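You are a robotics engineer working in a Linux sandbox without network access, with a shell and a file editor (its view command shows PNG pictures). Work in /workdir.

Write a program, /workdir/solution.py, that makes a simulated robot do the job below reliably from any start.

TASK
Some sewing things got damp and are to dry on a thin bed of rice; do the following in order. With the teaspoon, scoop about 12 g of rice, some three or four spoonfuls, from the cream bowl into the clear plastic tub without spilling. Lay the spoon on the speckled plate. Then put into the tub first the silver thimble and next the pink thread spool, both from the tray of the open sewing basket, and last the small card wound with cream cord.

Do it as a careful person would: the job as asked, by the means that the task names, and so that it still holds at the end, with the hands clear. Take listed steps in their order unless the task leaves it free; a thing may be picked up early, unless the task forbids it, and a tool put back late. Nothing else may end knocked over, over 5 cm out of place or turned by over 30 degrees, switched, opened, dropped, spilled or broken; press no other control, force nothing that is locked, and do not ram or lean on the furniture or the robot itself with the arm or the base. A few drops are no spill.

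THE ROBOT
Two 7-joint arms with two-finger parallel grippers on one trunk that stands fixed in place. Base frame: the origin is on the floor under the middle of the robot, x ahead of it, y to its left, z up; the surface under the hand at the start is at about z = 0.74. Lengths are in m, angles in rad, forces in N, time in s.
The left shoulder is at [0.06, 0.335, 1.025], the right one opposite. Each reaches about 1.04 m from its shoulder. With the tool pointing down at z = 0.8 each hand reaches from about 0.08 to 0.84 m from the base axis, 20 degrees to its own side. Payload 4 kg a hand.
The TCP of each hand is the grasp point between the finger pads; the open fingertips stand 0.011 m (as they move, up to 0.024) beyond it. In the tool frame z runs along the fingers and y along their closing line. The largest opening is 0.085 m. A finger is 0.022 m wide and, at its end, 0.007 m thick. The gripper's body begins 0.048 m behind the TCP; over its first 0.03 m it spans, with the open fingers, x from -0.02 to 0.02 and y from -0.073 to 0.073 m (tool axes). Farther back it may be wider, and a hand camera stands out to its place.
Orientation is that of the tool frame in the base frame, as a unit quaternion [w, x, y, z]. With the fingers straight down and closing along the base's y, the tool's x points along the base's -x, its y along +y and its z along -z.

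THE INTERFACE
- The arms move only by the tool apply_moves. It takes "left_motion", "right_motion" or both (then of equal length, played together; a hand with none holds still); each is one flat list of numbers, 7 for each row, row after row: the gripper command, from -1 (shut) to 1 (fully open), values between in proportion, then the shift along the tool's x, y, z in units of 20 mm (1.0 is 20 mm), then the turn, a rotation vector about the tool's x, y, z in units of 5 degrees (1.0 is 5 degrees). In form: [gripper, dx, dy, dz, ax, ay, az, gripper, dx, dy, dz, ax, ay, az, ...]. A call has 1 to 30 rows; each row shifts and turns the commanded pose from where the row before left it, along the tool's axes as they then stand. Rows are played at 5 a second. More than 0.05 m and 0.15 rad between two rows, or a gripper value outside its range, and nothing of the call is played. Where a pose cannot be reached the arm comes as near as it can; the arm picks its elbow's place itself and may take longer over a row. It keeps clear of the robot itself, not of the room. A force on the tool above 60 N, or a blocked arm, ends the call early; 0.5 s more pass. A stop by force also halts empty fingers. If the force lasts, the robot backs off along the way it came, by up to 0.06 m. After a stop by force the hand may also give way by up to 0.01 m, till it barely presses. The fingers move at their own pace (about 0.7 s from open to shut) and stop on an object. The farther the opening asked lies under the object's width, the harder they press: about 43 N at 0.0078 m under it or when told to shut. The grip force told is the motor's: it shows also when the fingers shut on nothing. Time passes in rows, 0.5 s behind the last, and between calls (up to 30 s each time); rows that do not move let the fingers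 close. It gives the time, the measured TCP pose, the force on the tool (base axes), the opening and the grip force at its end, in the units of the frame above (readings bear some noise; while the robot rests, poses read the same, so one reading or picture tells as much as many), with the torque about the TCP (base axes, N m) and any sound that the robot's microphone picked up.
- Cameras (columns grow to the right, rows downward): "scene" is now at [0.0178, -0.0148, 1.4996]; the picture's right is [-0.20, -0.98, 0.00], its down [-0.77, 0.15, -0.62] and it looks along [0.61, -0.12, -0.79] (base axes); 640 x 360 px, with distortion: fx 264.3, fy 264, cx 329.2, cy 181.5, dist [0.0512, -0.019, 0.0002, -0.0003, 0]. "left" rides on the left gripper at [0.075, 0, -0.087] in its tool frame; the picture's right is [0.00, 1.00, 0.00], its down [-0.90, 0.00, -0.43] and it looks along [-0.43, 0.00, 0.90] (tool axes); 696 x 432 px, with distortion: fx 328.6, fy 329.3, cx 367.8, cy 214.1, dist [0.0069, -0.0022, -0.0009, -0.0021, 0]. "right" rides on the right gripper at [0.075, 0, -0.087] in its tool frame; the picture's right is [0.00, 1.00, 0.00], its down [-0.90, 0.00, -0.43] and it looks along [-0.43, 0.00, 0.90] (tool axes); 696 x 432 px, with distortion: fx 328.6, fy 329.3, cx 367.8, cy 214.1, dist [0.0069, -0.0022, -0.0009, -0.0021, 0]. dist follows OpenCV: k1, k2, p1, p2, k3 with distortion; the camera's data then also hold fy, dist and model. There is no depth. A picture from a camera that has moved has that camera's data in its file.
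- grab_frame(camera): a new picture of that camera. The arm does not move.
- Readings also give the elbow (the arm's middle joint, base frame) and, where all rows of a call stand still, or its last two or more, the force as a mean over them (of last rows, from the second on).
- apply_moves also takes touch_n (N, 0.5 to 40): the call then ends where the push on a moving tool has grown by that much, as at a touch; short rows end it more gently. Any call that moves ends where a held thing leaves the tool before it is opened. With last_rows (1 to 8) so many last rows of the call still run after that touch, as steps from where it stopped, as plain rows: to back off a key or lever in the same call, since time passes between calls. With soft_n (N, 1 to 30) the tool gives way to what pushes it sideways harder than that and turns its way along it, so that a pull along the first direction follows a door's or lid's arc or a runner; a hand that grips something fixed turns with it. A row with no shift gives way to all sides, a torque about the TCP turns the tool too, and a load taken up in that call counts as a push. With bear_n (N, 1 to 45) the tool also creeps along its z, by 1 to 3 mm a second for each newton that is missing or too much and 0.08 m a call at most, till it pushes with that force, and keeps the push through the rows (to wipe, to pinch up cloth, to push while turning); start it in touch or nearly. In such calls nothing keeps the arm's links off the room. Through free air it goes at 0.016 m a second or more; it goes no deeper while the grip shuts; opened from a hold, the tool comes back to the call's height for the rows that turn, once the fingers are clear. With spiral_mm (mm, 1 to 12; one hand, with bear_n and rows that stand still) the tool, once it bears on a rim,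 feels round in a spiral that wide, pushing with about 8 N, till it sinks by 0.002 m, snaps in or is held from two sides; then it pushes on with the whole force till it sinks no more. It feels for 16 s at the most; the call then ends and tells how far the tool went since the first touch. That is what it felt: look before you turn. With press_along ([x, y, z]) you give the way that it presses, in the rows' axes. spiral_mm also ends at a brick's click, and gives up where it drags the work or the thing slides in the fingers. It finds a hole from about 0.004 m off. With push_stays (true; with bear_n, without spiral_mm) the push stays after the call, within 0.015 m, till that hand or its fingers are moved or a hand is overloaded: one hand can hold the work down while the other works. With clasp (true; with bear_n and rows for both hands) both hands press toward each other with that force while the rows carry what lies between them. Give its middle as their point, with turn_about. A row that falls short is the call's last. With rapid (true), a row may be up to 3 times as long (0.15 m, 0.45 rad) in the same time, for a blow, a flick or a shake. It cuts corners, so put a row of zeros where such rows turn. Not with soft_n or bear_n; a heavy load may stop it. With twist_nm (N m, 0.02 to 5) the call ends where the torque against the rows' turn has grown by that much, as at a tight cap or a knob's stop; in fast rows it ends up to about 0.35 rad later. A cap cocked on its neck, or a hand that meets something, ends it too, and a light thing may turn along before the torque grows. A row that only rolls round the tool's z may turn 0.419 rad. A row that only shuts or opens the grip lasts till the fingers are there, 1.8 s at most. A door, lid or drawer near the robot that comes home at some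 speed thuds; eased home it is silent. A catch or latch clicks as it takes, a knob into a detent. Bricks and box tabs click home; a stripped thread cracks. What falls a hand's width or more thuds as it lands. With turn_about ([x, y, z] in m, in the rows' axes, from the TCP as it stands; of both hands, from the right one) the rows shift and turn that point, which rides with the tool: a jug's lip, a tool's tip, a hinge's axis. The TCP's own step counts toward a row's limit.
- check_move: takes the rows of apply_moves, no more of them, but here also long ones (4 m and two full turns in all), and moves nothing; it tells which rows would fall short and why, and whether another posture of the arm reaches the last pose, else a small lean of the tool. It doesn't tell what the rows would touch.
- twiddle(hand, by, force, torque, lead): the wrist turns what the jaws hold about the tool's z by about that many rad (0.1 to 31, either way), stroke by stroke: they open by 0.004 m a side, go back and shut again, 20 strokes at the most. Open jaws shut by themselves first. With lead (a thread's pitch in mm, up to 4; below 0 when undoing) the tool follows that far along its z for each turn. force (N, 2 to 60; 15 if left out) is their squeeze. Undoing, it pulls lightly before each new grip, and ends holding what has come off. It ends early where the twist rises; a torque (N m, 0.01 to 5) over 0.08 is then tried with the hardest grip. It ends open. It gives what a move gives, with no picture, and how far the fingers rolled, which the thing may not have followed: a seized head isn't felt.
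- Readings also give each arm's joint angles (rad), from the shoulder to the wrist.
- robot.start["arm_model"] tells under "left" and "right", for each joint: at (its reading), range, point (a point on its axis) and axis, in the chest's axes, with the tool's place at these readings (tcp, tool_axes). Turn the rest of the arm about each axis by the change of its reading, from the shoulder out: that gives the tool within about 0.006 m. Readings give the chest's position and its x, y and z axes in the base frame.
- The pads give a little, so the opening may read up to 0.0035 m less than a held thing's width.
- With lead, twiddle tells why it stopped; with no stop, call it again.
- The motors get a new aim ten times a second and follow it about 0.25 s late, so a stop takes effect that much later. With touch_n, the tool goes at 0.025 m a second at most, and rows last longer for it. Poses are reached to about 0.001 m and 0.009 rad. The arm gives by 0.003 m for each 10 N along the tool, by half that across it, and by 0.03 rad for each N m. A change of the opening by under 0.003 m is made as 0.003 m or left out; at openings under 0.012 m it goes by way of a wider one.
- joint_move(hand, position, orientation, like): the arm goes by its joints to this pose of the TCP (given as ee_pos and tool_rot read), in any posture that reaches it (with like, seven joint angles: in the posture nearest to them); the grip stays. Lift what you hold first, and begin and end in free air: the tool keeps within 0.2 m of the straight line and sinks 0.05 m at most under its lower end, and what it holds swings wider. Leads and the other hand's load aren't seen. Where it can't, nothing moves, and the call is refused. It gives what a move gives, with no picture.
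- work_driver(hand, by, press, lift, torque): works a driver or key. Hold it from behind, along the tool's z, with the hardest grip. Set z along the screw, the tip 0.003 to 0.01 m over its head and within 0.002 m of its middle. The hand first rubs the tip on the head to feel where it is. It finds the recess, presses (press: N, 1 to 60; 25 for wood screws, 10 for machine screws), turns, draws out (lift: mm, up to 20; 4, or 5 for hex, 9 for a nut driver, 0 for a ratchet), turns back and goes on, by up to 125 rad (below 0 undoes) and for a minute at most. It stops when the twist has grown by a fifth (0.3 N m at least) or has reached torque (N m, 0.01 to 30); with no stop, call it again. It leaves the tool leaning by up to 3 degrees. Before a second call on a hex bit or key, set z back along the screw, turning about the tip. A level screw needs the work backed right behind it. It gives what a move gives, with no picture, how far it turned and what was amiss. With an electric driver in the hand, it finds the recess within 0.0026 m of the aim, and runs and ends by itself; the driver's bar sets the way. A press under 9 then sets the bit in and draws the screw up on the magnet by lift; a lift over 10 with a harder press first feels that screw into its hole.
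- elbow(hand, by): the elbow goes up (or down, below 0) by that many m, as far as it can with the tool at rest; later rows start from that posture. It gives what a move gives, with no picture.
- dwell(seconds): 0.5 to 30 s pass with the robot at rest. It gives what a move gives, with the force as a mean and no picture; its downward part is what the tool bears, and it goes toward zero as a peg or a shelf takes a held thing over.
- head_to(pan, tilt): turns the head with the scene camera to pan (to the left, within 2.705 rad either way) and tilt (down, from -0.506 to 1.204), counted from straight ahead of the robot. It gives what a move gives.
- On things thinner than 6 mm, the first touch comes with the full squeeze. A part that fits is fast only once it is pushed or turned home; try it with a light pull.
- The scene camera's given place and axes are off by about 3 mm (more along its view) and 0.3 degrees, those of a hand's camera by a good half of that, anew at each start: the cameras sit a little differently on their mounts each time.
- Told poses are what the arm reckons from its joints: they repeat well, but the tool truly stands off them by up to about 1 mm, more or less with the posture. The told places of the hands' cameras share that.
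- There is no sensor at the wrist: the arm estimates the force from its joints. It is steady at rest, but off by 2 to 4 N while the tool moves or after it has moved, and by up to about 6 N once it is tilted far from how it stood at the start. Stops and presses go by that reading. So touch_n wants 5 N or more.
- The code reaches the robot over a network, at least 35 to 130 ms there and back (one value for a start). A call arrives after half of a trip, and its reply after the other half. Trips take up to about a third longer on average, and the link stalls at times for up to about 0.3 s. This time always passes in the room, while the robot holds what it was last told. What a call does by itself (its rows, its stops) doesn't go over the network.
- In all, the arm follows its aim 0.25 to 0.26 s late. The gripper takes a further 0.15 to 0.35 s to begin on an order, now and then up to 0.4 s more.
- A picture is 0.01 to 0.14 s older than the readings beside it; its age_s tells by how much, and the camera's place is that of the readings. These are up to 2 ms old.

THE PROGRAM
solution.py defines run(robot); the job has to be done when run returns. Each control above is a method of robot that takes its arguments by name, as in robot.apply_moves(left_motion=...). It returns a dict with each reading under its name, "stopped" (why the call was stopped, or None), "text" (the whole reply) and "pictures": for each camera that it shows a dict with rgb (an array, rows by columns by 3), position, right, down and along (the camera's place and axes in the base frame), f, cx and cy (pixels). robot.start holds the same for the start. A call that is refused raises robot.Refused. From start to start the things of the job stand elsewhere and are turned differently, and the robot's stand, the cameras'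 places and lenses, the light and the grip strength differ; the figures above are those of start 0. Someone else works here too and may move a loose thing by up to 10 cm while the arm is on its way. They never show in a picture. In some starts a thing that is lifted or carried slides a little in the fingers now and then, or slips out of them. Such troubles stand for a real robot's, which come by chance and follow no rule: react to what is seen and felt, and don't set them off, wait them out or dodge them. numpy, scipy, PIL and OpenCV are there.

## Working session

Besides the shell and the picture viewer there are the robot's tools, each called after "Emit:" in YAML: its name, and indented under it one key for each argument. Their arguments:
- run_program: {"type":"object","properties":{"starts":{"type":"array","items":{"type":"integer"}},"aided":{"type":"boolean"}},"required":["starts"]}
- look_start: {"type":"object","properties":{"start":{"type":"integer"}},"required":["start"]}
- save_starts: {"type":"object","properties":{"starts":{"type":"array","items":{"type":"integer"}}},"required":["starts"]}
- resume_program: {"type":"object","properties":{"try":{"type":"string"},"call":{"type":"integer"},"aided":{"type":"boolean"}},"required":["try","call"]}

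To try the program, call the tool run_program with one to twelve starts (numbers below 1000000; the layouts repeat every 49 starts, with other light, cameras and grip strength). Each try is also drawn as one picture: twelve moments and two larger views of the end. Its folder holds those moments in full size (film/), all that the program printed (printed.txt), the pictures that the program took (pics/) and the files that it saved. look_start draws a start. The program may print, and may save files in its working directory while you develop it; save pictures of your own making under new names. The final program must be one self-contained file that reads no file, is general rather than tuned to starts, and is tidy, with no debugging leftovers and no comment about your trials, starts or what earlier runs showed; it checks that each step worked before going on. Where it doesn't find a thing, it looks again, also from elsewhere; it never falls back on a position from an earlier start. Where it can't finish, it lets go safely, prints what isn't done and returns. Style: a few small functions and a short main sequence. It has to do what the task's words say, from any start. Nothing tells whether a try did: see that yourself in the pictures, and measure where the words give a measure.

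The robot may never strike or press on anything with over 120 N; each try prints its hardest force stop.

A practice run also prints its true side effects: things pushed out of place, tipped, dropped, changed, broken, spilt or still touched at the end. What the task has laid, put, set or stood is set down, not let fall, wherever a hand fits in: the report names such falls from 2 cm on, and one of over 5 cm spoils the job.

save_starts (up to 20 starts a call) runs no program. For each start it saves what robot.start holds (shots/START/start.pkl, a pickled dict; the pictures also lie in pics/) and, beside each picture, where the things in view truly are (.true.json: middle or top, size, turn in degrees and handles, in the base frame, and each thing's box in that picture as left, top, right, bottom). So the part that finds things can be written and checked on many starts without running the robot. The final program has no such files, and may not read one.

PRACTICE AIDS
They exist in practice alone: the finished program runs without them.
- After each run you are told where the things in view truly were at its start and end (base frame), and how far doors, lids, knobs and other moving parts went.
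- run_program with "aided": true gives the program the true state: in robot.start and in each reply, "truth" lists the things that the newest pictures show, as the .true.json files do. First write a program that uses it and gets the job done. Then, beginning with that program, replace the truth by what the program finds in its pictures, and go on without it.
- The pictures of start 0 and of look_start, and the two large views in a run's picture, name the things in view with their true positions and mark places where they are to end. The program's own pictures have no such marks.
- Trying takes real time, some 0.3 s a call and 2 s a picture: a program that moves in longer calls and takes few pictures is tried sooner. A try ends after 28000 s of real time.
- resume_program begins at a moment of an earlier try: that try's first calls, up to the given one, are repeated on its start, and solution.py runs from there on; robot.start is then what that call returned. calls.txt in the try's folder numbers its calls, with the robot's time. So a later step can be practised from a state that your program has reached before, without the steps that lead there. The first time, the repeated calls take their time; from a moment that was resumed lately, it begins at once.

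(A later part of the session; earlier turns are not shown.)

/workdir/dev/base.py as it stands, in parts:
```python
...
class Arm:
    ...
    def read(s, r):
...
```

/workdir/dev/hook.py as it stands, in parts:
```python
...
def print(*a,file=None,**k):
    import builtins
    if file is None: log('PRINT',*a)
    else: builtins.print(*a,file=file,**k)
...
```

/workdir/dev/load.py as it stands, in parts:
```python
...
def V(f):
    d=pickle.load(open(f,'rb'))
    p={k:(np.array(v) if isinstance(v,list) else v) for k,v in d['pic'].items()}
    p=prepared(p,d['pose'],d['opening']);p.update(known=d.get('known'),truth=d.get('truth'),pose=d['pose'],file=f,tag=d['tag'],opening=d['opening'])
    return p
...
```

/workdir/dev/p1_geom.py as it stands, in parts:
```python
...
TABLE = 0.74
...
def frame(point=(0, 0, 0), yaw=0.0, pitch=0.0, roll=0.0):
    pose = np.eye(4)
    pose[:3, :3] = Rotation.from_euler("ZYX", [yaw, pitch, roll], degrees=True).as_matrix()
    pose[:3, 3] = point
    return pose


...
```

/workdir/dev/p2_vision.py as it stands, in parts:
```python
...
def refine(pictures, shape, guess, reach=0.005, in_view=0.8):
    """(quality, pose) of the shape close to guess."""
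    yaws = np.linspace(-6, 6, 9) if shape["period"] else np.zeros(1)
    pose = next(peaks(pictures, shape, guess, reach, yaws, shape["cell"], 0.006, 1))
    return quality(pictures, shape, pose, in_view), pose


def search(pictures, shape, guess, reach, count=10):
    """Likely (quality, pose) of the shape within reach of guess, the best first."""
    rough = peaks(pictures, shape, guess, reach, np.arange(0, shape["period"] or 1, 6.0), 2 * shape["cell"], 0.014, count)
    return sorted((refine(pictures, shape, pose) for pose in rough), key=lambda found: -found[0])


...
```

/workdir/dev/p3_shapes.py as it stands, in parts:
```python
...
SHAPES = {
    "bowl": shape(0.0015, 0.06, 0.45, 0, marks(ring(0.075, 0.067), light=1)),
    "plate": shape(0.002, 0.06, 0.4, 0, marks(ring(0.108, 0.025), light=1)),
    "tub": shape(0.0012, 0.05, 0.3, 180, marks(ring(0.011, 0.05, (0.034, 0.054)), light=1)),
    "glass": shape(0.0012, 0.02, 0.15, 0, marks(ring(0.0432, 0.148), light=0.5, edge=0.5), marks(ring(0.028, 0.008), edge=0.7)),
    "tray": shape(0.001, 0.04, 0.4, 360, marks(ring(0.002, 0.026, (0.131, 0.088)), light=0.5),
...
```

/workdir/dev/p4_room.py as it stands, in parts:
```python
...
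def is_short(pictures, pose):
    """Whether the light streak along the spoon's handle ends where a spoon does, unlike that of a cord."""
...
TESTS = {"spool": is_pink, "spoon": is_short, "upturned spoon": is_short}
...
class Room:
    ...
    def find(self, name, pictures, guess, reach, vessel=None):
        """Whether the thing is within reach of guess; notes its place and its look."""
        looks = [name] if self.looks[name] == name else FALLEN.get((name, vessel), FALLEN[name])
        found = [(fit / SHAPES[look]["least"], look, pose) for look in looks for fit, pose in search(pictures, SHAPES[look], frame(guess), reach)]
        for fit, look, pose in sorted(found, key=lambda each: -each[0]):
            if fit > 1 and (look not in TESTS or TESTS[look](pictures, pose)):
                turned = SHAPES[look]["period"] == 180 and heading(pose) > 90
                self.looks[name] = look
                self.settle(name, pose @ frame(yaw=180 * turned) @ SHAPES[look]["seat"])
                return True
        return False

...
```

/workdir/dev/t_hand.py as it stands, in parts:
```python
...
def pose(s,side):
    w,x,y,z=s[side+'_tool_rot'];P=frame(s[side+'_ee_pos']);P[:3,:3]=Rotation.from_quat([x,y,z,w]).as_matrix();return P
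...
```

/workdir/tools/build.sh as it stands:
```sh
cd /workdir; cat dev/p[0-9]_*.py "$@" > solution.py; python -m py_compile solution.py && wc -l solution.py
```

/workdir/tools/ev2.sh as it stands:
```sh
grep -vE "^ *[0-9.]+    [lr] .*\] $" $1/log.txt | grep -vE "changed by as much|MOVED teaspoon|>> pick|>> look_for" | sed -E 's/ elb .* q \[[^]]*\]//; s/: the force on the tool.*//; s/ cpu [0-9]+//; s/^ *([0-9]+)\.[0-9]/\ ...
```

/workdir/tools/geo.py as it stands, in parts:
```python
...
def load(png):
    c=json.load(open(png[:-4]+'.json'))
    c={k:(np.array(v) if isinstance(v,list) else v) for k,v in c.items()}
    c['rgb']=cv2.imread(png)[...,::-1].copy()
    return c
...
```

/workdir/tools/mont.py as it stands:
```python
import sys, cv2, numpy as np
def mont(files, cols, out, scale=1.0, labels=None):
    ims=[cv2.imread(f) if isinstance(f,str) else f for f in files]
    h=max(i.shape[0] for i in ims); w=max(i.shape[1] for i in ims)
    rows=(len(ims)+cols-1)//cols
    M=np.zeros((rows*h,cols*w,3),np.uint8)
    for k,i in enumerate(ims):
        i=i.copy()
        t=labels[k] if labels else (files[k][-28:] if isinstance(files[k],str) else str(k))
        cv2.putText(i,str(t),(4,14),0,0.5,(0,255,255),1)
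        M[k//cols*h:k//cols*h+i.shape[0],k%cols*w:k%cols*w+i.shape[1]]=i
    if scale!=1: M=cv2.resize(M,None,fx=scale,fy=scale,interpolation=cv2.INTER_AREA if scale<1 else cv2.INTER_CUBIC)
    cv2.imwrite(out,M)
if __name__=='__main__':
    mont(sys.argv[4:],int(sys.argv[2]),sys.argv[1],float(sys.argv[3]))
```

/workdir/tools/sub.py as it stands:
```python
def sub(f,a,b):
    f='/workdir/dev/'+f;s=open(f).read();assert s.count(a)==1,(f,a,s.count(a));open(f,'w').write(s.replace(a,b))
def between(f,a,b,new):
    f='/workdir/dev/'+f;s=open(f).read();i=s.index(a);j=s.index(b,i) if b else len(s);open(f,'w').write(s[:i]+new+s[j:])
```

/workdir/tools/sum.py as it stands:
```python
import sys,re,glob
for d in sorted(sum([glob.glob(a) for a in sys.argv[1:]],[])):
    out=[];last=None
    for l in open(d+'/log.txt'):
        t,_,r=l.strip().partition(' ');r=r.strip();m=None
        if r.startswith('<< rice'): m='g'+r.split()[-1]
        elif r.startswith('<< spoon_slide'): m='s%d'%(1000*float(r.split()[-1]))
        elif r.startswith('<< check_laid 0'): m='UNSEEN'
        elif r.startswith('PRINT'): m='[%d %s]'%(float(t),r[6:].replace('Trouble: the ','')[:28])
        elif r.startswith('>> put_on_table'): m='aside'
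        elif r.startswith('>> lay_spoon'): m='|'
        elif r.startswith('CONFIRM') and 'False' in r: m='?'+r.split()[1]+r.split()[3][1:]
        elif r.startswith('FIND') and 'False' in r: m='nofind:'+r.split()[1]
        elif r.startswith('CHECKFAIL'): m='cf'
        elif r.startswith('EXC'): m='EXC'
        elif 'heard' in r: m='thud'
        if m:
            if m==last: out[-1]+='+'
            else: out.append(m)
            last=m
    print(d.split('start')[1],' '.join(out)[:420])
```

View /workdir/view/s.png

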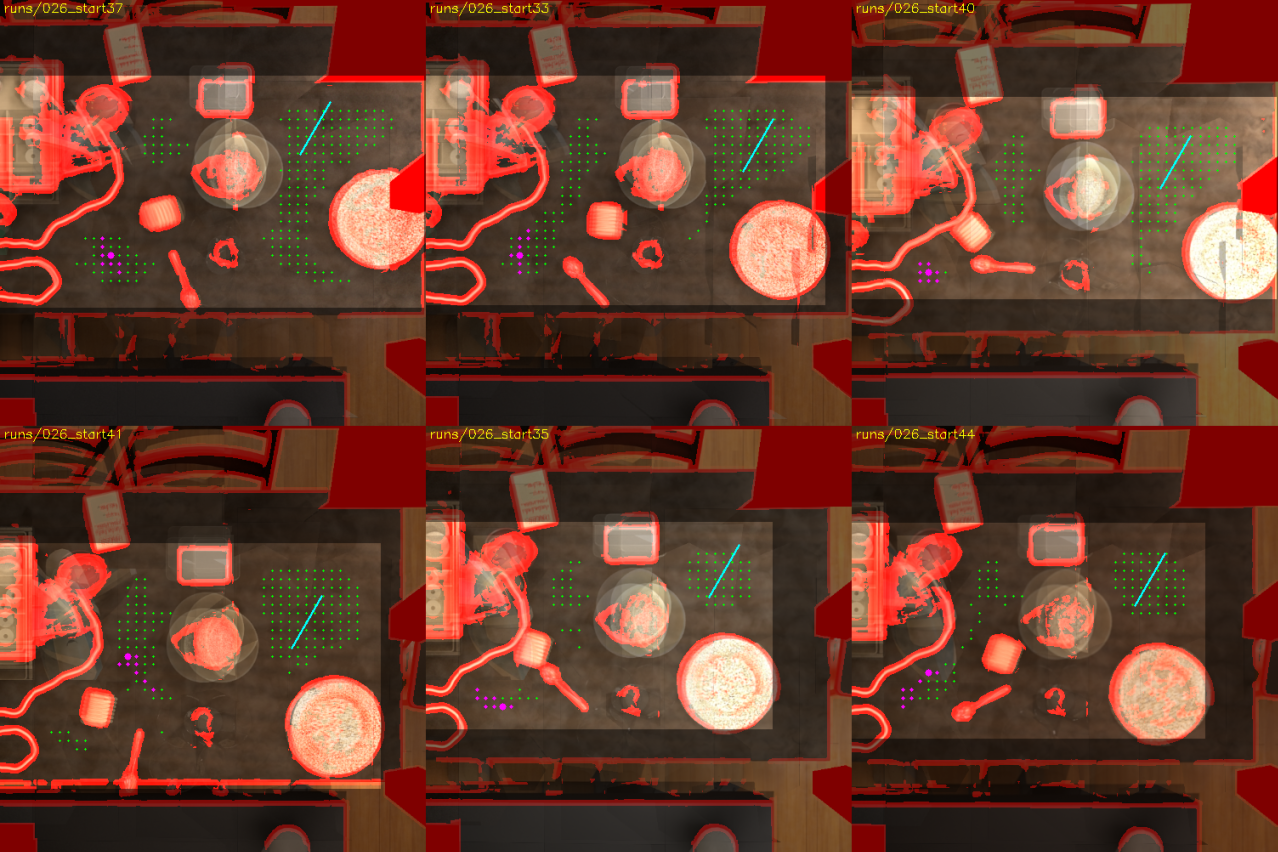

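```bash
cd /workdir && cat > dev/t49.py <<'E'
exec(open('/workdir/dev/load.py').read())
S,C=pickle.load(open('dev/spoonsets.pkl','rb'))
K=pickle.load(open('dev/cand0.pkl','rb'))+pickle.load(open('dev/cand1.pkl','rb'))
for fs,pt,fl in K:
    P=[V(f) for f in fs]
    if not is_short(P,pt): print('TRUE rejected',fs[0])
    for p in fl[:4]:
        q,p=refine(P,SHAPES['spoon'],p)
        if q>.23 and is_short(P,p): print('false passes',fs[0][5:17],round(q,2),p[:2,3].round(2))
for fs,t in S:
    P=[V(f) for f in fs];T=frame((*t['centre'][:2],TABLE),t['yaw'])
    if not is_short(P,T): print('TRUE rejected',fs[0])
F=sorted(glob.glob('runs/026_start42/v*look_for_spoon*'))
for i in range(0,len(F),3):
    P=[V(f) for f in F[i:i+3]];c=np.mean([p['position'] for p in P],0)
    for q,p in search(P,SHAPES['spoon'],frame((*c[:2],TABLE)),.2,4):
        if q>.15: print(F[i],round(q,2),is_short(P,p),p[:2,3].round(2))
E
OMP_NUM_THREADS=1 python dev/t49.py
```

```text
false passes 013_start32/ 0.3 [0.97 0.06]
false passes 019_start22/ 0.3 [0.96 0.07]
false passes 019_start22/ 0.28 [0.96 0.07]
false passes 023_start22/ 0.3 [0.96 0.07]
false passes 023_start22/ 0.23 [ 0.46 -0.62]
false passes 024_start22/ 0.34 [0.96 0.07]
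false passes 024_start22/ 0.26 [0.96 0.07]
false passes 025_start22/ 0.31 [0.96 0.07]
false passes 025_start22/ 0.26 [0.96 0.07]
false passes 025_start22/ 0.25 [0.97 0.07]
false passes 026_start35/ 0.32 [0.97 0.06]
false passes 026_start41/ 0.35 [0.97 0.07]
false passes 019_start30/ 0.26 [ 0.48 -0.61]
false passes 019_start32/ 0.28 [0.97 0.06]
false passes 021_start22/ 0.33 [0.96 0.07]
false passes 021_start22/ 0.31 [0.95 0.07]
false passes 022_start22/ 0.32 [0.96 0.07]
false passes 022_start22/ 0.28 [0.96 0.07]
false passes 026_start44/ 0.33 [0.97 0.07]
runs/026_start42/v31_look_for_spoon.pkl 0.18 False [ 0.58 -0.01]
runs/026_start42/v31_look_for_spoon.pkl 0.18 False [0.6  0.01]
runs/026_start42/v31_look_for_spoon.pkl 0.16 False [ 0.58 -0.01]
runs/026_start42/v44_look_for_spoon.pkl 0.28 False [0.42 0.15]
runs/026_start42/v44_look_for_spoon.pkl 0.21 False [ 0.53 -0.04]
runs/026_start42/v44_look_for_spoon.pkl 0.17 False [0.41 0.14]
```

```bash
cd /workdir && python - <<'E'
exec(open('/workdir/tools/sub.py').read())
sub('p4_room.py','''if fit > 1 and (look not in TESTS''','''if fit > 1 and 0.2 < pose[0, 3] < 0.9 and (look not in TESTS''')
E
sh tools/build.sh dev/hook.py; rm -rf runs/00* runs/010* 
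```

```text
1056 solution.py
```

Emit:
run_program:
  starts: [34,37,40,42,45,46,47,48,18,20,29,32]
  aided: true

```text
start 34: the program ran to its end; ended at 259 s after 172 calls; force stops 0; side effects: none; picture: runs/027_start34/film.png
truly, at the start (base frame, m): teaspoon middle [0.359, -0.039, 0.747], turned 36.0 degrees; cereal bowl middle [0.64, -0.2, 0.774], turned 90.0 degrees; notions tub middle [0.82, -0.18, 0.765], turned 90.0 degrees; plate middle [0.451, -0.503, 0.753], turned -4.0 degrees; thread spool middle [0.835, 0.35, 0.825], turned 90.0 degrees; card of piping cord middle [0.544, -0.03, 0.755], turned 11.0 degrees; starch can cap middle [0.548, 0.342, 0.864], turned 100.0 degrees; steam iron middle [0.71, 0.169, 0.863], turned -81.0 degrees; drinking glass middle [0.455, -0.178, 0.814], turned 90.0 degrees; starch can middle [0.548, 0.342, 0.803], turned 100.0 degrees; thread spool middle [0.7, 0.275, 0.825], turned 90.0 degrees; steam iron cord middle [0.478, 0.272, 0.749]; thread spool middle [0.655, 0.362, 0.825], turned 90.0 degrees; notions tray middle [0.74, 0.319, 0.821], turned 90.0 degrees; sewing basket middle [0.74, 0.319, 0.784], turned 90.0 degrees; elastic roll middle [0.815, 0.272, 0.824], turned 90.0 degrees
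truly, at the end (base frame, m): teaspoon middle [0.451, -0.505, 0.754], turned -60.0 degrees; cereal bowl middle [0.64, -0.2, 0.774], turned 90.0 degrees; notions tub middle [0.82, -0.18, 0.765], turned 90.0 degrees; plate middle [0.451, -0.503, 0.753], turned -4.0 degrees; thimble middle [0.775, 0.375, 0.82], turned 90.0 degrees; thread spool middle [0.835, 0.35, 0.825], turned 90.0 degrees; card of piping cord middle [0.544, -0.03, 0.755], turned 11.0 degrees; starch can cap middle [0.548, 0.342, 0.864], turned 100.0 degrees; sewing basket lid middle [0.74, 0.461, 0.914], turned to 108.0 degrees (shut 0.0, open 108.0); thread spool middle [0.655, 0.362, 0.825], turned 90.0 degrees; drinking glass middle [0.455, -0.178, 0.814], turned 90.0 degrees; thread spool middle [0.7, 0.275, 0.825], turned 90.0 degrees; starch can middle [0.548, 0.342, 0.803], turned 100.0 degrees; notions tray middle [0.74, 0.319, 0.821], turned 90.0 degrees; steam iron middle [0.71, 0.169, 0.863], turned -81.0 degrees; steam iron plug middle [0.38, 0.507, 0.875], turned 0.0 degrees
truly, parts that move: sewing basket lid turns from 0 (shut) to 108 (open) degrees: 108 at the start, 108 to 108 on the way, 108 at the end; steam iron heat dial turns from 0 (shut) to 270 (open) degrees: 0 at the start, 0 to 0 on the way, 0 at the end; basket handle turns from -116 (shut) to 116 (open) degrees: 116 at the start, 116 to 116 on the way, 116 at the end

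start 37: the program ran to its end; ended at 386 s after 266 calls; force stops 0; side effects: none; picture: runs/027_start37/film.png
truly, at the start (base frame, m): teaspoon middle [0.394, -0.082, 0.747], turned -159.0 degrees; cereal bowl middle [0.64, -0.2, 0.774], turned 90.0 degrees; notions tub middle [0.82, -0.18, 0.765], turned 90.0 degrees; plate middle [0.534, -0.543, 0.753], turned 66.0 degrees; thimble middle [0.775, 0.375, 0.82], turned 90.0 degrees; thread spool middle [0.835, 0.35, 0.825], turned 90.0 degrees; card of piping cord middle [0.548, -0.029, 0.755], turned -73.0 degrees; steam iron middle [0.71, 0.169, 0.863], turned -81.0 degrees; starch can cap middle [0.548, 0.342, 0.864], turned 100.0 degrees; drinking glass middle [0.455, -0.178, 0.814], turned 90.0 degrees; thread spool middle [0.7, 0.275, 0.825], turned 90.0 degrees; starch can middle [0.548, 0.342, 0.803], turned 100.0 degrees; steam iron cord middle [0.478, 0.272, 0.749]; thread spool middle [0.655, 0.362, 0.825], turned 90.0 degrees; notions tray middle [0.74, 0.319, 0.821], turned 90.0 degrees; elastic roll middle [0.815, 0.272, 0.824], turned 90.0 degrees
truly, at the end (base frame, m): teaspoon middle [0.535, -0.543, 0.754], turned -60.0 degrees; cereal bowl middle [0.64, -0.2, 0.774], turned 90.0 degrees; notions tub middle [0.82, -0.173, 0.765], turned 90.0 degrees; plate middle [0.534, -0.543, 0.753], turned 66.0 degrees; thread spool middle [0.845, -0.139, 0.761], turned 79.0 degrees; card of piping cord middle [0.821, -0.19, 0.764], turned -1.0 degrees; starch can cap middle [0.548, 0.342, 0.864], turned 100.0 degrees; sewing basket lid middle [0.74, 0.461, 0.914], turned to 108.0 degrees (shut 0.0, open 108.0); thread spool middle [0.655, 0.362, 0.825], turned 90.0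 degrees; drinking glass middle [0.455, -0.178, 0.814], turned 90.0 degrees; thread spool middle [0.7, 0.275, 0.825], turned 90.0 degrees; starch can middle [0.548, 0.342, 0.803], turned 100.0 degrees; notions tray middle [0.74, 0.319, 0.821], turned 90.0 degrees; steam iron middle [0.71, 0.169, 0.863], turned -81.0 degrees; steam iron heat dial middle [0.713, 0.169, 0.828], turned to 0.0 degrees (shut 0.0, open 270.0); steam iron plug middle [0.38, 0.507, 0.875], turned 0.0 degrees
truly, parts that move: sewing basket lid turns from 0 (shut) to 108 (open) degrees: 108 at the start, 108 to 108 on the way, 108 at the end; steam iron heat dial turns from 0 (shut) to 270 (open) degrees: 0 at the start, 0 to 0 on the way, 0 at the end; basket handle turns from -116 (shut) to 116 (open) degrees: 116 at the start, 116 to 116 on the way, 116 at the end

start 40: the program ran to its end; ended at 402 s after 278 calls; force stops 0; side effects: none; picture: runs/027_start40/film.png
truly, at the start (base frame, m): teaspoon middle [0.422, -0.008, 0.747], turned 85.0 degrees; cereal bowl middle [0.59, -0.2, 0.774], turned 90.0 degrees; notions tub middle [0.77, -0.18, 0.765], turned 90.0 degrees; plate middle [0.451, -0.547, 0.753], turned 15.0 degrees; thimble middle [0.725, 0.375, 0.82], turned 90.0 degrees; thread spool middle [0.785, 0.35, 0.825], turned 90.0 degrees; card of piping cord middle [0.503, 0.067, 0.755], turned 41.0 degrees; starch can cap middle [0.498, 0.342, 0.864], turned 100.0 degrees; drinking glass middle [0.405, -0.178, 0.814], turned 90.0 degrees; steam iron middle [0.66, 0.169, 0.863], turned -81.0 degrees; starch can middle [0.498, 0.342, 0.803], turned 100.0 degrees; steam iron cord middle [0.428, 0.272, 0.749]; thread spool middle [0.65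, 0.275, 0.825], turned 90.0 degrees; thread spool middle [0.605, 0.362, 0.825], turned 90.0 degrees; notions tray middle [0.69, 0.319, 0.821], turned 90.0 degrees; steam iron plug middle [0.33, 0.507, 0.875], turned 0.0 degrees
truly, at the end (base frame, m): teaspoon middle [0.444, -0.537, 0.757], turned -60.0 degrees; cereal bowl middle [0.59, -0.2, 0.774], turned 90.0 degrees; notions tub middle [0.769, -0.177, 0.765], turned 91.0 degrees; plate middle [0.451, -0.547, 0.753], turned 15.0 degrees; thimble middle [0.753, -0.14, 0.757], turned 179.0 degrees; thread spool middle [0.79, -0.143, 0.762], turned 88.0 degrees; card of piping cord middle [0.769, -0.194, 0.763], turned 0.0 degrees; sewing basket lid middle [0.69, 0.461, 0.914], turned to 108.0 degrees (shut 0.0, open 108.0); starch can cap middle [0.498, 0.342, 0.864], turned 100.0 degrees; thread spool middle [0.605, 0.362, 0.825], turned 90.0 degrees; thread spool middle [0.65, 0.275, 0.825], turned 90.0 degrees; notions tray middle [0.69, 0.319, 0.821], turned 90.0 degrees; drinking glass middle [0.405, -0.178, 0.814], turned 90.0 degrees; starch can middle [0.498, 0.342, 0.803], turned 100.0 degrees; steam iron middle [0.66, 0.169, 0.863], turned -81.0 degrees; elastic roll middle [0.765, 0.272, 0.824], turned 90.0 degrees
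truly, parts that move: sewing basket lid turns from 0 (shut) to 108 (open) degrees: 108 at the start, 108 to 108 on the way, 108 at the end; steam iron heat dial turns from 0 (shut) to 270 (open) degrees: 0 at the start, 0 to 0 on the way, 0 at the end; basket handle turns from -116 (shut) to 116 (open) degrees: 116 at the start, 116 to 116 on the way, 116 at the end

start 42: the program ran to its end; ended at 376 s after 243 calls; force stops 0; side effects: none; picture: runs/027_start42/film.png
truly, at the start (base frame, m): teaspoon middle [0.287, -0.132, 0.747], turned -102.0 degrees; cereal bowl middle [0.59, -0.2, 0.774], turned 90.0 degrees; notions tub middle [0.77, -0.18, 0.765], turned 90.0 degrees; plate middle [0.441, -0.454, 0.753], turned -173.0 degrees; thimble middle [0.725, 0.375, 0.82], turned 90.0 degrees; thread spool middle [0.785, 0.35, 0.825], turned 90.0 degrees; card of piping cord middle [0.434, 0.009, 0.755], turned 125.0 degrees; drinking glass middle [0.405, -0.178, 0.814], turned 90.0 degrees; steam iron middle [0.66, 0.168, 0.863], turned -81.0 degrees; starch can cap middle [0.498, 0.342, 0.864], turned 100.0 degrees; steam iron cord middle [0.428, 0.272, 0.749]; thread spool middle [0.65, 0.275, 0.825], turned 90.0 degrees; starch can middle [0.498, 0.342, 0.803], turned 100.0 degrees; thread spool middle [0.605, 0.362, 0.825], turned 90.0 degrees; notions tray middle [0.69, 0.319, 0.821], turned 90.0 degrees; sewing pin middle [0.739, 0.102, 0.763], turned -86.0 degrees
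truly, at the end (base frame, m): teaspoon middle [0.441, -0.455, 0.754], turned -90.0 degrees; cereal bowl middle [0.59, -0.2, 0.774], turned 90.0 degrees; notions tub middle [0.77, -0.175, 0.765], turned 90.0 degrees; plate middle [0.441, -0.454, 0.753], turned -173.0 degrees; thimble middle [0.75, -0.132, 0.757], turned 153.0 degrees; thread spool middle [0.789, -0.142, 0.761], turned 89.0 degrees; card of piping cord middle [0.769, -0.188, 0.764], turned 179.0 degrees; sewing basket lid middle [0.69, 0.46, 0.914], turned to 108.0 degrees (shut 0.0, open 108.0); starch can cap middle [0.498, 0.342, 0.864], turned 100.0 degrees; thread spool middle [0.605, 0.362, 0.825], turned 90.0 degrees; thread spool middle [0.65, 0.275, 0.825], turned 90.0 degrees; notions tray middle [0.69, 0.319, 0.821], turned 90.0 degrees; drinking glass middle [0.405, -0.178, 0.814], turned 90.0 degrees; starch can middle [0.498, 0.342, 0.803], turned 100.0 degrees; steam iron middle [0.66, 0.168, 0.863], turned -81.0 degrees; elastic roll middle [0.765, 0.272, 0.824], turned 90.0 degrees
truly, parts that move: sewing basket lid turns from 0 (shut) to 108 (open) degrees: 108 at the start, 108 to 108 on the way, 108 at the end; steam iron heat dial turns from 0 (shut) to 270 (open) degrees: 0 at the start, 0 to 0 on the way, 0 at the end; basket handle turns from -116 (shut) to 116 (open) degrees: 116 at the start, 116 to 116 on the way, 116 at the end

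start 45: the program ran to its end; ended at 375 s after 254 calls; force stops 0; side effects: none; picture: runs/027_start45/film.png
truly, at the start (base frame, m): teaspoon middle [0.414, 0.021, 0.747], turned -106.0 degrees; cereal bowl middle [0.59, -0.15, 0.774], turned 90.0 degrees; notions tub middle [0.77, -0.13, 0.765], turned 90.0 degrees; plate middle [0.396, -0.443, 0.753], turned 101.0 degrees; card of piping cord middle [0.505, -0.017, 0.755], turned 20.0 degrees; drinking glass middle [0.405, -0.128, 0.814], turned 90.0 degrees; starch can cap middle [0.498, 0.392, 0.864], turned 100.0 degrees; steam iron middle [0.66, 0.219, 0.863], turned -81.0 degrees; steam iron cord middle [0.428, 0.322, 0.749]; starch can middle [0.498, 0.392, 0.803], turned 100.0 degrees; thread spool middle [0.65, 0.325, 0.825], turned 90.0 degrees; thread spool middle [0.605, 0.412, 0.825], turned 90.0 degrees; notions tray middle [0.69, 0.369, 0.821], turned 90.0 degrees
truly, at the end (base frame, m): teaspoon middle [0.397, -0.424, 0.758], turned -90.0 degrees; cereal bowl middle [0.59, -0.15, 0.774], turned 90.0 degrees; notions tub middle [0.769, -0.126, 0.765], turned 90.0 degrees; plate middle [0.396, -0.443, 0.753], turned 101.0 degrees; thimble middle [0.745, -0.079, 0.757], turned 168.0 degrees; thread spool middle [0.79, -0.092, 0.761], turned 106.0 degrees; card of piping cord middle [0.77, -0.139, 0.764], turned -180.0 degrees; starch can cap middle [0.498, 0.392, 0.864], turned 100.0 degrees; sewing basket lid middle [0.69, 0.511, 0.914], turned to 108.0 degrees (shut 0.0, open 108.0); thread spool middle [0.65, 0.325, 0.825], turned 90.0 degrees; thread spool middle [0.605, 0.412, 0.825], turned 90.0 degrees; steam iron middle [0.66, 0.219, 0.863], turned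 -81.0 degrees; notions tray middle [0.69, 0.369, 0.821], turned 90.0 degrees; steam iron heat dial middle [0.663, 0.219, 0.828], turned to 0.0 degrees (shut 0.0, open 270.0); elastic roll middle [0.765, 0.322, 0.824], turned 90.0 degrees; starch can middle [0.498, 0.392, 0.803], turned 100.0 degrees
truly, parts that move: sewing basket lid turns from 0 (shut) to 108 (open) degrees: 108 at the start, 108 to 108 on the way, 108 at the end; steam iron heat dial turns from 0 (shut) to 270 (open) degrees: 0 at the start, 0 to 0 on the way, 0 at the end; basket handle turns from -116 (shut) to 116 (open) degrees: 116 at the start, 116 to 116 on the way, 116 at the end

start 46: the program ran to its end; ended at 382 s after 262 calls; force stops 0; side effects: none; picture: runs/027_start46/film.png
truly, at the start (base frame, m): teaspoon middle [0.263, -0.051, 0.747], turned -174.0 degrees; cereal bowl middle [0.54, -0.2, 0.774], turned 90.0 degrees; notions tub middle [0.72, -0.18, 0.765], turned 90.0 degrees; plate middle [0.317, -0.468, 0.753], turned -115.0 degrees; thimble middle [0.675, 0.375, 0.82], turned 90.0 degrees; thread spool middle [0.735, 0.35, 0.825], turned 90.0 degrees; card of piping cord middle [0.474, 0.032, 0.755], turned -12.0 degrees; starch can cap middle [0.448, 0.342, 0.864], turned 100.0 degrees; steam iron middle [0.61, 0.169, 0.863], turned -81.0 degrees; thread spool middle [0.6, 0.275, 0.825], turned 90.0 degrees; thread spool middle [0.555, 0.362, 0.825], turned 90.0 degrees; starch can middle [0.448, 0.342, 0.803], turned 100.0 degrees; notions tray middle [0.64, 0.319, 0.821], turned 90.0 degrees; drinking glass middle [0.355, -0.178, 0.814], turned 90.0 degrees; sewing basket lid middle [0.64, 0.461, 0.914], turned to 108.0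 degrees (shut 0.0, open 108.0); elastic roll middle [0.715, 0.272, 0.824], turned 90.0 degrees
truly, at the end (base frame, m): teaspoon middle [0.318, -0.47, 0.754], turned -120.0 degrees; cereal bowl middle [0.54, -0.2, 0.774], turned 90.0 degrees; notions tub middle [0.719, -0.178, 0.765], turned 91.0 degrees; plate middle [0.317, -0.468, 0.753], turned -115.0 degrees; thimble middle [0.69, -0.128, 0.756], turned 162.0 degrees; thread spool middle [0.739, -0.144, 0.762], turned 94.0 degrees; card of piping cord middle [0.719, -0.194, 0.764], turned -1.0 degrees; sewing basket lid middle [0.64, 0.461, 0.914], turned to 108.0 degrees (shut 0.0, open 108.0); starch can cap middle [0.448, 0.342, 0.864], turned 100.0 degrees; thread spool middle [0.555, 0.362, 0.825], turned 90.0 degrees; thread spool middle [0.6, 0.275, 0.825], turned 90.0 degrees; notions tray middle [0.64, 0.319, 0.821], turned 90.0 degrees; elastic roll middle [0.715, 0.272, 0.824], turned 90.0 degrees; steam iron middle [0.61, 0.169, 0.863], turned -81.0 degrees; steam iron heat dial middle [0.613, 0.169, 0.828], turned to 0.0 degrees (shut 0.0, open 270.0); sewing basket middle [0.64, 0.319, 0.784], turned 90.0 degrees
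truly, parts that move: sewing basket lid turns from 0 (shut) to 108 (open) degrees: 108 at the start, 108 to 108 on the way, 108 at the end; steam iron heat dial turns from 0 (shut) to 270 (open) degrees: 0 at the start, 0 to 0 on the way, 0 at the end; basket handle turns from -116 (shut) to 116 (open) degrees: 116 at the start, 116 to 116 on the way, 116 at the end

start 47: the program ran to its end; ended at 387 s after 279 calls; force stops 0; side effects: none; picture: runs/027_start47/film.png
truly, at the start (base frame, m): teaspoon middle [0.331, -0.051, 0.747], turned -167.0 degrees; cereal bowl middle [0.59, -0.2, 0.774], turned 90.0 degrees; notions tub middle [0.77, -0.18, 0.765], turned 90.0 degrees; plate middle [0.4, -0.473, 0.753], turned 100.0 degrees; thimble middle [0.725, 0.375, 0.82], turned 90.0 degrees; thread spool middle [0.785, 0.35, 0.825], turned 90.0 degrees; card of piping cord middle [0.488, -0.029, 0.755], turned 29.0 degrees; drinking glass middle [0.405, -0.178, 0.814], turned 90.0 degrees; starch can cap middle [0.498, 0.342, 0.864], turned 100.0 degrees; steam iron middle [0.66, 0.169, 0.863], turned -81.0 degrees; steam iron cord middle [0.428, 0.272, 0.749]; starch can middle [0.498, 0.342, 0.803], turned 100.0 degrees; thread spool middle [0.65, 0.275, 0.825], turned 90.0 degrees; thread spool middle [0.605, 0.362, 0.825], turned 90.0 degrees; notions tray middle [0.69, 0.319, 0.821], turned 90.0 degrees; sewing basket middle [0.69, 0.319, 0.784], turned 90.0 degrees
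truly, at the end (base frame, m): teaspoon middle [0.401, -0.471, 0.755], turned -90.0 degrees; cereal bowl middle [0.59, -0.2, 0.774], turned 90.0 degrees; notions tub middle [0.767, -0.176, 0.765], turned 89.0 degrees; plate middle [0.4, -0.473, 0.753], turned 100.0 degrees; thimble middle [0.738, -0.143, 0.756], turned -175.0 degrees; thread spool middle [0.79, -0.145, 0.762], turned 86.0 degrees; card of piping cord middle [0.765, -0.191, 0.763], turned 179.0 degrees; sewing basket lid middle [0.69, 0.461, 0.914], turned to 108.0 degrees (shut 0.0, open 108.0); starch can cap middle [0.498, 0.342, 0.864], turned 100.0 degrees; thread spool middle [0.605, 0.362, 0.825], turned 90.0 degrees; thread spool middle [0.65, 0.275, 0.825], turned 90.0 degrees; notions tray middle [0.69, 0.319, 0.821], turned 90.0 degrees; drinking glass middle [0.405, -0.178, 0.814], turned 90.0 degrees; starch can middle [0.498, 0.342, 0.803], turned 100.0 degrees; steam iron middle [0.66, 0.169, 0.863], turned -81.0 degrees; elastic roll middle [0.765, 0.272, 0.824], turned 90.0 degrees
truly, parts that move: sewing basket lid turns from 0 (shut) to 108 (open) degrees: 108 at the start, 108 to 108 on the way, 108 at the end; steam iron heat dial turns from 0 (shut) to 270 (open) degrees: 0 at the start, 0 to 0 on the way, 0 at the end; basket handle turns from -116 (shut) to 116 (open) degrees: 116 at the start, 116 to 116 on the way, 116 at the end

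start 48: the program ran to its end; ended at 454 s after 320 calls; force stops 0; side effects: none; picture: runs/027_start48/film.png
truly, at the start (base frame, m): teaspoon middle [0.388, 0.0, 0.747], turned -23.0 degrees; cereal bowl middle [0.64, -0.2, 0.774], turned 90.0 degrees; notions tub middle [0.82, -0.18, 0.765], turned 90.0 degrees; plate middle [0.473, -0.555, 0.753], turned -174.0 degrees; thread spool middle [0.835, 0.35, 0.825], turned 90.0 degrees; card of piping cord middle [0.564, -0.056, 0.755], turned 83.0 degrees; starch can cap middle [0.548, 0.342, 0.864], turned 100.0 degrees; steam iron middle [0.71, 0.169, 0.863], turned -81.0 degrees; drinking glass middle [0.455, -0.178, 0.814], turned 90.0 degrees; starch can middle [0.548, 0.342, 0.803], turned 100.0 degrees; steam iron cord middle [0.478, 0.272, 0.749]; thread spool middle [0.7, 0.275, 0.825], turned 90.0 degrees; thread spool middle [0.655, 0.362, 0.825], turned 90.0 degrees; notions tray middle [0.74, 0.319, 0.821], turned 90.0 degrees; sewing basket middle [0.74, 0.319, 0.784], turned 90.0 degrees; steam iron plug middle [0.38, 0.507, 0.875], turned 0.0 degrees
truly, at the end (base frame, m): teaspoon middle [0.474, -0.553, 0.754], turned -61.0 degrees; cereal bowl middle [0.64, -0.2, 0.774], turned 90.0 degrees; notions tub middle [0.813, -0.174, 0.765], turned 88.0 degrees; plate middle [0.473, -0.555, 0.753], turned -174.0 degrees; thread spool middle [0.835, -0.141, 0.761], turned 88.0 degrees; card of piping cord middle [0.812, -0.187, 0.763], turned 178.0 degrees; starch can cap middle [0.548, 0.342, 0.864], turned 100.0 degrees; sewing basket lid middle [0.74, 0.461, 0.914], turned to 108.0 degrees (shut 0.0, open 108.0); thread spool middle [0.655, 0.362, 0.825],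 turned 90.0 degrees; drinking glass middle [0.455, -0.178, 0.814], turned 90.0 degrees; thread spool middle [0.7, 0.275, 0.825], turned 90.0 degrees; starch can middle [0.548, 0.342, 0.803], turned 100.0 degrees; notions tray middle [0.74, 0.319, 0.821], turned 90.0 degrees; steam iron middle [0.71, 0.169, 0.863], turned -81.0 degrees; steam iron heat dial middle [0.713, 0.169, 0.828], turned to 0.0 degrees (shut 0.0, open 270.0); steam iron plug middle [0.38, 0.507, 0.875], turned 0.0 degrees
truly, parts that move: sewing basket lid turns from 0 (shut) to 108 (open) degrees: 108 at the start, 108 to 108 on the way, 108 at the end; steam iron heat dial turns from 0 (shut) to 270 (open) degrees: 0 at the start, 0 to 0 on the way, 0 at the end; basket handle turns from -116 (shut) to 116 (open) degrees: 116 at the start, 116 to 116 on the way, 116 at the end

start 18: the program ran to its end; ended at 464 s after 320 calls; force stops 0; side effects: none; picture: runs/027_start18/film.png
truly, at the start (base frame, m): teaspoon middle [0.331, -0.106, 0.747], turned 179.0 degrees; cereal bowl middle [0.54, -0.2, 0.774], turned 90.0 degrees; notions tub middle [0.72, -0.18, 0.765], turned 90.0 degrees; plate middle [0.35, -0.483, 0.753], turned 167.0 degrees; thimble middle [0.675, 0.375, 0.82], turned 90.0 degrees; thread spool middle [0.735, 0.35, 0.825], turned 90.0 degrees; card of piping cord middle [0.418, -0.006, 0.755], turned 88.0 degrees; starch can cap middle [0.448, 0.342, 0.864], turned 100.0 degrees; steam iron middle [0.61, 0.168, 0.863], turned -81.0 degrees; thread spool middle [0.6, 0.275, 0.825], turned 90.0 degrees; drinking glass middle [0.355, -0.178, 0.814], turned 90.0 degrees; starch can middle [0.448, 0.342, 0.803], turned 100.0 degrees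; thread spool middle [0.555, 0.362, 0.825], turned 90.0 degrees; steam iron cord middle [0.378, 0.272, 0.749]; notions tray middle [0.64, 0.319, 0.821], turned 90.0 degrees; sewing basket lid middle [0.64, 0.46, 0.914], turned to 108.0 degrees (shut 0.0, open 108.0)
truly, at the end (base frame, m): teaspoon middle [0.346, -0.482, 0.753], turned -122.0 degrees; cereal bowl middle [0.54, -0.2, 0.774], turned 90.0 degrees; notions tub middle [0.72, -0.177, 0.765], turned 90.0 degrees; plate middle [0.35, -0.483, 0.753], turned 167.0 degrees; thimble middle [0.7, -0.14, 0.758], turned -179.0 degrees; thread spool middle [0.744, -0.145, 0.761], turned 92.0 degrees; card of piping cord middle [0.716, -0.194, 0.764], turned -3.0 degrees; sewing basket lid middle [0.64, 0.46, 0.914], turned to 108.0 degrees (shut 0.0, open 108.0); starch can cap middle [0.448, 0.342, 0.864], turned 100.0 degrees; thread spool middle [0.555, 0.362, 0.825], turned 90.0 degrees; thread spool middle [0.6, 0.275, 0.825], turned 90.0 degrees; notions tray middle [0.64, 0.319, 0.821], turned 90.0 degrees; elastic roll middle [0.715, 0.272, 0.824], turned 90.0 degrees; steam iron middle [0.61, 0.168, 0.863], turned -81.0 degrees; steam iron heat dial middle [0.613, 0.169, 0.828], turned to 0.0 degrees (shut 0.0, open 270.0); sewing basket middle [0.64, 0.319, 0.784], turned 90.0 degrees
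truly, parts that move: sewing basket lid turns from 0 (shut) to 108 (open) degrees: 108 at the start, 108 to 108 on the way, 108 at the end; steam iron heat dial turns from 0 (shut) to 270 (open) degrees: 0 at the start, 0 to 0 on the way, 0 at the end; basket handle turns from -116 (shut) to 116 (open) degrees: 116 at the start, 116 to 116 on the way, 116 at the end

start 20: the program ran to its end; ended at 396 s after 265 calls; force stops 0; side effects: none; picture: runs/027_start20/film.png
truly, at the start (base frame, m): teaspoon middle [0.356, -0.082, 0.747], turned 97.0 degrees; cereal bowl middle [0.64, -0.15, 0.774], turned 90.0 degrees; notions tub middle [0.82, -0.13, 0.765], turned 90.0 degrees; plate middle [0.413, -0.5, 0.753], turned -86.0 degrees; thread spool middle [0.835, 0.4, 0.825], turned 90.0 degrees; card of piping cord middle [0.529, 0.102, 0.755], turned -156.0 degrees; starch can cap middle [0.548, 0.392, 0.864], turned 100.0 degrees; drinking glass middle [0.455, -0.128, 0.814], turned 90.0 degrees; steam iron middle [0.71, 0.219, 0.863], turned -81.0 degrees; starch can middle [0.548, 0.392, 0.803], turned 100.0 degrees; steam iron cord middle [0.478, 0.322, 0.749]; thread spool middle [0.7, 0.325, 0.825], turned 90.0 degrees; thread spool middle [0.655, 0.412, 0.825], turned 90.0 degrees; notions tray middle [0.74, 0.369, 0.821], turned 90.0 degrees; steam iron plug middle [0.38, 0.557, 0.875], turned 0.0 degrees; sewing basket middle [0.74, 0.369, 0.784], turned 90.0 degrees
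truly, at the end (base frame, m): teaspoon middle [0.413, -0.499, 0.754], turned -89.0 degrees; cereal bowl middle [0.64, -0.15, 0.774], turned 90.0 degrees; notions tub middle [0.82, -0.128, 0.765], turned 90.0 degrees; plate middle [0.413, -0.5, 0.753], turned -86.0 degrees; thread spool middle [0.37, 0.03, 0.755], turned 93.0 degrees; card of piping cord middle [0.529, 0.102, 0.755], turned -156.0 degrees; starch can cap middle [0.548, 0.392, 0.864], turned 100.0 degrees; sewing basket lid middle [0.74, 0.511, 0.914], turned to 108.0 degrees (shut 0.0, open 108.0); thread spool middle [0.655, 0.412, 0.825], turned 90.0 degrees; thread spool middle [0.7, 0.325, 0.825], turned 90.0 degrees; steam iron middle [0.71, 0.219, 0.863], turned -81.0 degrees; starch can middle [0.548, 0.392, 0.803], turned 100.0 degrees; drinking glass middle [0.455, -0.128, 0.814], turned 90.0 degrees; notions tray middle [0.74, 0.369, 0.821], turned 90.0 degrees; steam iron heat dial middle [0.713, 0.219, 0.828], turned to 0.0 degrees (shut 0.0, open 270.0); elastic roll middle [0.815, 0.322, 0.824], turned 90.0 degrees
truly, parts that move: sewing basket lid turns from 0 (shut) to 108 (open) degrees: 108 at the start, 108 to 108 on the way, 108 at the end; steam iron heat dial turns from 0 (shut) to 270 (open) degrees: 0 at the start, 0 to 0 on the way, 0 at the end; basket handle turns from -116 (shut) to 116 (open) degrees: 116 at the start, 116 to 116 on the way, 116 at the end

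start 29: the program ran to its end; ended at 436 s after 288 calls; force stops 0; side effects: none; picture: runs/027_start29/film.png
truly, at the start (base frame, m): teaspoon middle [0.25, -0.105, 0.747], turned 81.0 degrees; cereal bowl middle [0.54, -0.2, 0.774], turned 90.0 degrees; notions tub middle [0.72, -0.18, 0.765], turned 90.0 degrees; plate middle [0.319, -0.459, 0.753], turned 95.0 degrees; thread spool middle [0.735, 0.35, 0.825], turned 90.0 degrees; card of piping cord middle [0.394, 0.04, 0.755], turned -145.0 degrees; starch can cap middle [0.448, 0.342, 0.864], turned 100.0 degrees; drinking glass middle [0.355, -0.178, 0.814], turned 90.0 degrees; steam iron middle [0.61, 0.169, 0.863], turned -81.0 degrees; thread spool middle [0.6, 0.275, 0.825], turned 90.0 degrees; starch can middle [0.448, 0.342, 0.803], turned 100.0 degrees; thread spool middle [0.555, 0.362, 0.825], turned 90.0 degrees; steam iron cord middle [0.378, 0.272, 0.749]; notions tray middle [0.64, 0.319, 0.821], turned 90.0 degrees; sewing basket lid middle [0.64, 0.461, 0.914], turned to 108.0 degrees (shut 0.0, open 108.0); elastic roll middle [0.715, 0.272, 0.824], turned 90.0 degrees
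truly, at the end (base frame, m): teaspoon middle [0.321, -0.46, 0.754], turned -120.0 degrees; cereal bowl middle [0.54, -0.2, 0.774], turned 90.0 degrees; notions tub middle [0.72, -0.175, 0.765], turned 90.0 degrees; plate middle [0.319, -0.459, 0.753], turned 95.0 degrees; thimble middle [0.696, -0.136, 0.757], turned -158.0 degrees; thread spool middle [0.742, -0.142, 0.761], turned 88.0 degrees; card of piping cord middle [0.717, -0.192, 0.764], turned 178.0 degrees; sewing basket lid middle [0.64, 0.461, 0.914], turned to 108.0 degrees (shut 0.0, open 108.0); starch can cap middle [0.448, 0.342, 0.864], turned 100.0 degrees; thread spool middle [0.555, 0.362, 0.825], turned 90.0 degrees; thread spool middle [0.6, 0.275, 0.825], turned 90.0 degrees; notions tray middle [0.64, 0.319, 0.821], turned 90.0 degrees; elastic roll middle [0.715, 0.272, 0.824], turned 90.0 degrees; steam iron middle [0.61, 0.169, 0.863], turned -81.0 degrees; steam iron heat dial middle [0.613, 0.169, 0.828], turned to 0.0 degrees (shut 0.0, open 270.0); sewing basket middle [0.64, 0.319, 0.784], turned 90.0 degrees
truly, parts that move: sewing basket lid turns from 0 (shut) to 108 (open) degrees: 108 at the start, 108 to 108 on the way, 108 at the end; steam iron heat dial turns from 0 (shut) to 270 (open) degrees: 0 at the start, 0 to 0 on the way, 0 at the end; basket handle turns from -116 (shut) to 116 (open) degrees: 116 at the start, 116 to 116 on the way, 116 at the end

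start 32: the program ran to its end; ended at 412 s after 306 calls; force stops 0; side effects: none; picture: runs/027_start32/film.png
truly, at the start (base frame, m): teaspoon middle [0.478, -0.164, 0.747], turned 93.0 degrees; cereal bowl middle [0.59, -0.15, 0.774], turned 90.0 degrees; notions tub middle [0.77, -0.13, 0.765], turned 90.0 degrees; plate middle [0.389, -0.428, 0.753], turned -38.0 degrees; thread spool middle [0.785, 0.4, 0.825], turned 90.0 degrees; card of piping cord middle [0.513, 0.114, 0.755], turned -136.0 degrees; drinking glass middle [0.405, -0.128, 0.814], turned 90.0 degrees; starch can cap middle [0.498, 0.392, 0.864], turned 100.0 degrees; steam iron middle [0.66, 0.219, 0.863], turned -81.0 degrees; steam iron cord middle [0.428, 0.322, 0.749]; starch can middle [0.498, 0.392, 0.803], turned 100.0 degrees; thread spool middle [0.65, 0.325, 0.825], turned 90.0 degrees; thread spool middle [0.605, 0.412, 0.825], turned 90.0 degrees; notions tray middle [0.69, 0.369, 0.821], turned 90.0 degrees; steam iron plug middle [0.33, 0.557, 0.875], turned 0.0 degrees; sewing basket middle [0.69, 0.369, 0.784], turned 90.0 degrees
truly, at the end (base frame, m): teaspoon middle [0.387, -0.414, 0.757], turned -90.0 degrees; cereal bowl middle [0.59, -0.15, 0.774], turned 90.0 degrees; notions tub middle [0.77, -0.126, 0.765], turned 91.0 degrees; plate middle [0.389, -0.428, 0.753], turned -38.0 degrees; thimble middle [0.747, -0.087, 0.757], turned 43.0 degrees; thread spool middle [0.789, -0.093, 0.76], turned 93.0 degrees; card of piping cord middle [0.77, -0.14, 0.762], turned -178.0 degrees; starch can cap middle [0.498, 0.392, 0.864], turned 100.0 degrees; sewing basket lid middle [0.69, 0.511, 0.914], turned to 108.0 degrees (shut 0.0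, open 108.0); thread spool middle [0.65, 0.325, 0.825], turned 90.0 degrees; thread spool middle [0.605, 0.412, 0.825], turned 90.0 degrees; steam iron middle [0.66, 0.219, 0.863], turned -81.0 degrees; notions tray middle [0.69, 0.369, 0.821], turned 90.0 degrees; steam iron heat dial middle [0.663, 0.219, 0.828], turned to 0.0 degrees (shut 0.0, open 270.0); elastic roll middle [0.765, 0.322, 0.824], turned 90.0 degrees; starch can middle [0.498, 0.392, 0.803], turned 100.0 degrees
truly, parts that move: sewing basket lid turns from 0 (shut) to 108 (open) degrees: 108 at the start, 108 to 108 on the way, 108 at the end; steam iron heat dial turns from 0 (shut) to 270 (open) degrees: 0 at the start, 0 to 0 on the way, 0 at the end; basket handle turns from -116 (shut) to 116 (open) degrees: 116 at the start, 116 to 116 on the way, 116 at the end
```

```bash
cd /workdir && python tools/sum.py 'runs/027*'; echo; sh tools/ev2.sh runs/027_start34 130 | tail -22 | head -14; echo; sh tools/ev2.sh runs/027_start20 130 | tail -24 | head -16; awk '$1>=372' runs/027_start20/log.txt | cut -c1-130 | head -12
```

```text
18 aside g4.6 s21 aside g7.3 s19 aside g11.4 | cf UNSEEN [302 The spoon was set down on th] aside+
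20 aside cf g4.9 s2 g7.6 s2 g11.3 | aside+ [361 spool was missed.] nofind:spool [383 right hand has no room.]+++ aside [396 Not done: spool into the tub]
29 aside cf g4.5 s4 g8.0 s4 g11.9 | ?plate.19 ?plate.17 aside+
32 aside g4.9 s3 g7.2 s9 g11.2 | ?thimble.04 aside ?thimble0.05 [305 thimble slipped out.] aside
34 aside g4.4 s3 g7.8 s3 g11.6 | nofind:thimble++ [249 left hand has no room.] [250 left hand has no room.] [251 left hand has no room.] [252 left hand has no room.] [253 left hand has no room.] [258 Not done: thimble into the t]
37 aside g4.9 s1 g8.8 s2 g12.6 | aside+
40 aside g5.6 s13 aside g10.7 s7 g13.1 | aside+
42 cf g4.3 s5 g9.3 s5 g12.8 | aside+
45 g4.3 s6 g8.8 s8 g12.9 | aside+
46 g4.9 s2 g8.8 s2 g12.4 | ?thimble.11 ?thimble.08 aside+
47 g4.4 s5 g7.3 s3 g11.1 | ?thimble.12 aside+ [376 Trouble: something is in the]
48 [81 spoon was missed.] [122 spoon did not change hands.] aside g4.7 s2 g8.0 s2 g11.7 | aside+

224 << check_laid 1
224 >> put_in_tub thimble
237 FIND thimble False ('tray',) (-37 -58)
237 FIND thimble False (None,) (-37 -58)
244 FIND thimble False (None,) (-37 -58)
249 FIND thimble True 0.28 (42 -32)
249 TROUBLE pick the left hand has no room
249 PRINT Trouble: the left hand has no room.
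249 >> put_in_tub thimble
250 TROUBLE pick the left hand has no room
250 PRINT Trouble: the left hand has no room.
250 >> put_in_tub thimble
251 TROUBLE pick the left hand has no room
251 PRINT Trouble: the left hand has no room.

311 << check_laid 1
311 >> put_in_tub spool
322 FIND spool True 0.97 (-1 -0)
324 CONFIRM spool True 0.97 (0 0)
330 >> put_on_table
354 MOVED thread spool (835 400 825) -> (390 51 755) yaw 90.0 tilt 0
354 CONFIRM spool True 0.97 (-1 1)
361 TROUBLE pick the spool was missed
361 PRINT Trouble: the spool was missed.
361 >> put_in_tub spool
364 MOVED thread spool (390 51 755) -> (382 -44 755) yaw 92.0 tilt 0
368 FIND spool False (None,) None (-1 96 40) y0/92.0 tilt 0
374 FIND spool True 0.99 (-1 -0)
377 CONFIRM spool True 0.98 (0 0)
383 PRINT Trouble: the right hand has no room.
383 >> put_in_tub spool
 372.5    r (336 52 950) yaw 0 gap 0.0428 elb (50 -158 1409) q [1.7, 0.4, 0.6, 1.8, 0.2, 0.8, -1.2] 
 374.3    r (290 -13 950) yaw 0 gap 0.0428 elb (36 -222 1431) q [1.8, 0.3, 0.7, 2.1, 0.4, 0.7, -1.4] 
 374.3 FIND spool True 0.99 (-1 -0) cpu 1
 377.3    r (374 -44 831) yaw -0 gap 0.0428 elb (125 -128 1388) q [1.3, 0.5, 0.5, 2.1, 0.1, 0.3, -1.0] 
 377.3 CONFIRM spool True 0.98 (0 0)
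 378.2    r (373 -43 802) yaw 0 gap 0.0428 elb (134 -103 1371) q [1.3, 0.6, 0.5, 2.2, 0.1, 0.2, -1.0] 
 380.0    r (375 -43 782) yaw 0 gap 0.0428 elb (147 -89 1359) q [1.2, 0.6, 0.4, 2.2, 0.1, 0.1, -1.0] 
 381.7    r (374 -44 782) yaw -0 gap 0.0288 elb (147 -89 1359) q [1.2, 0.6, 0.4, 2.2, 0.1, 0.1, -1.0] 
 383.2    r (375 -43 832) yaw -0 gap 0.0288 elb (122 -126 1388) q [1.3, 0.5, 0.5, 2.1, 0.1, 0.3, -1.0] 
 383.2 PRINT Trouble: the right hand has no room.
 383.2 >> put_in_tub spool
 383.2 PRINT Trouble: the right hand has no room.
```

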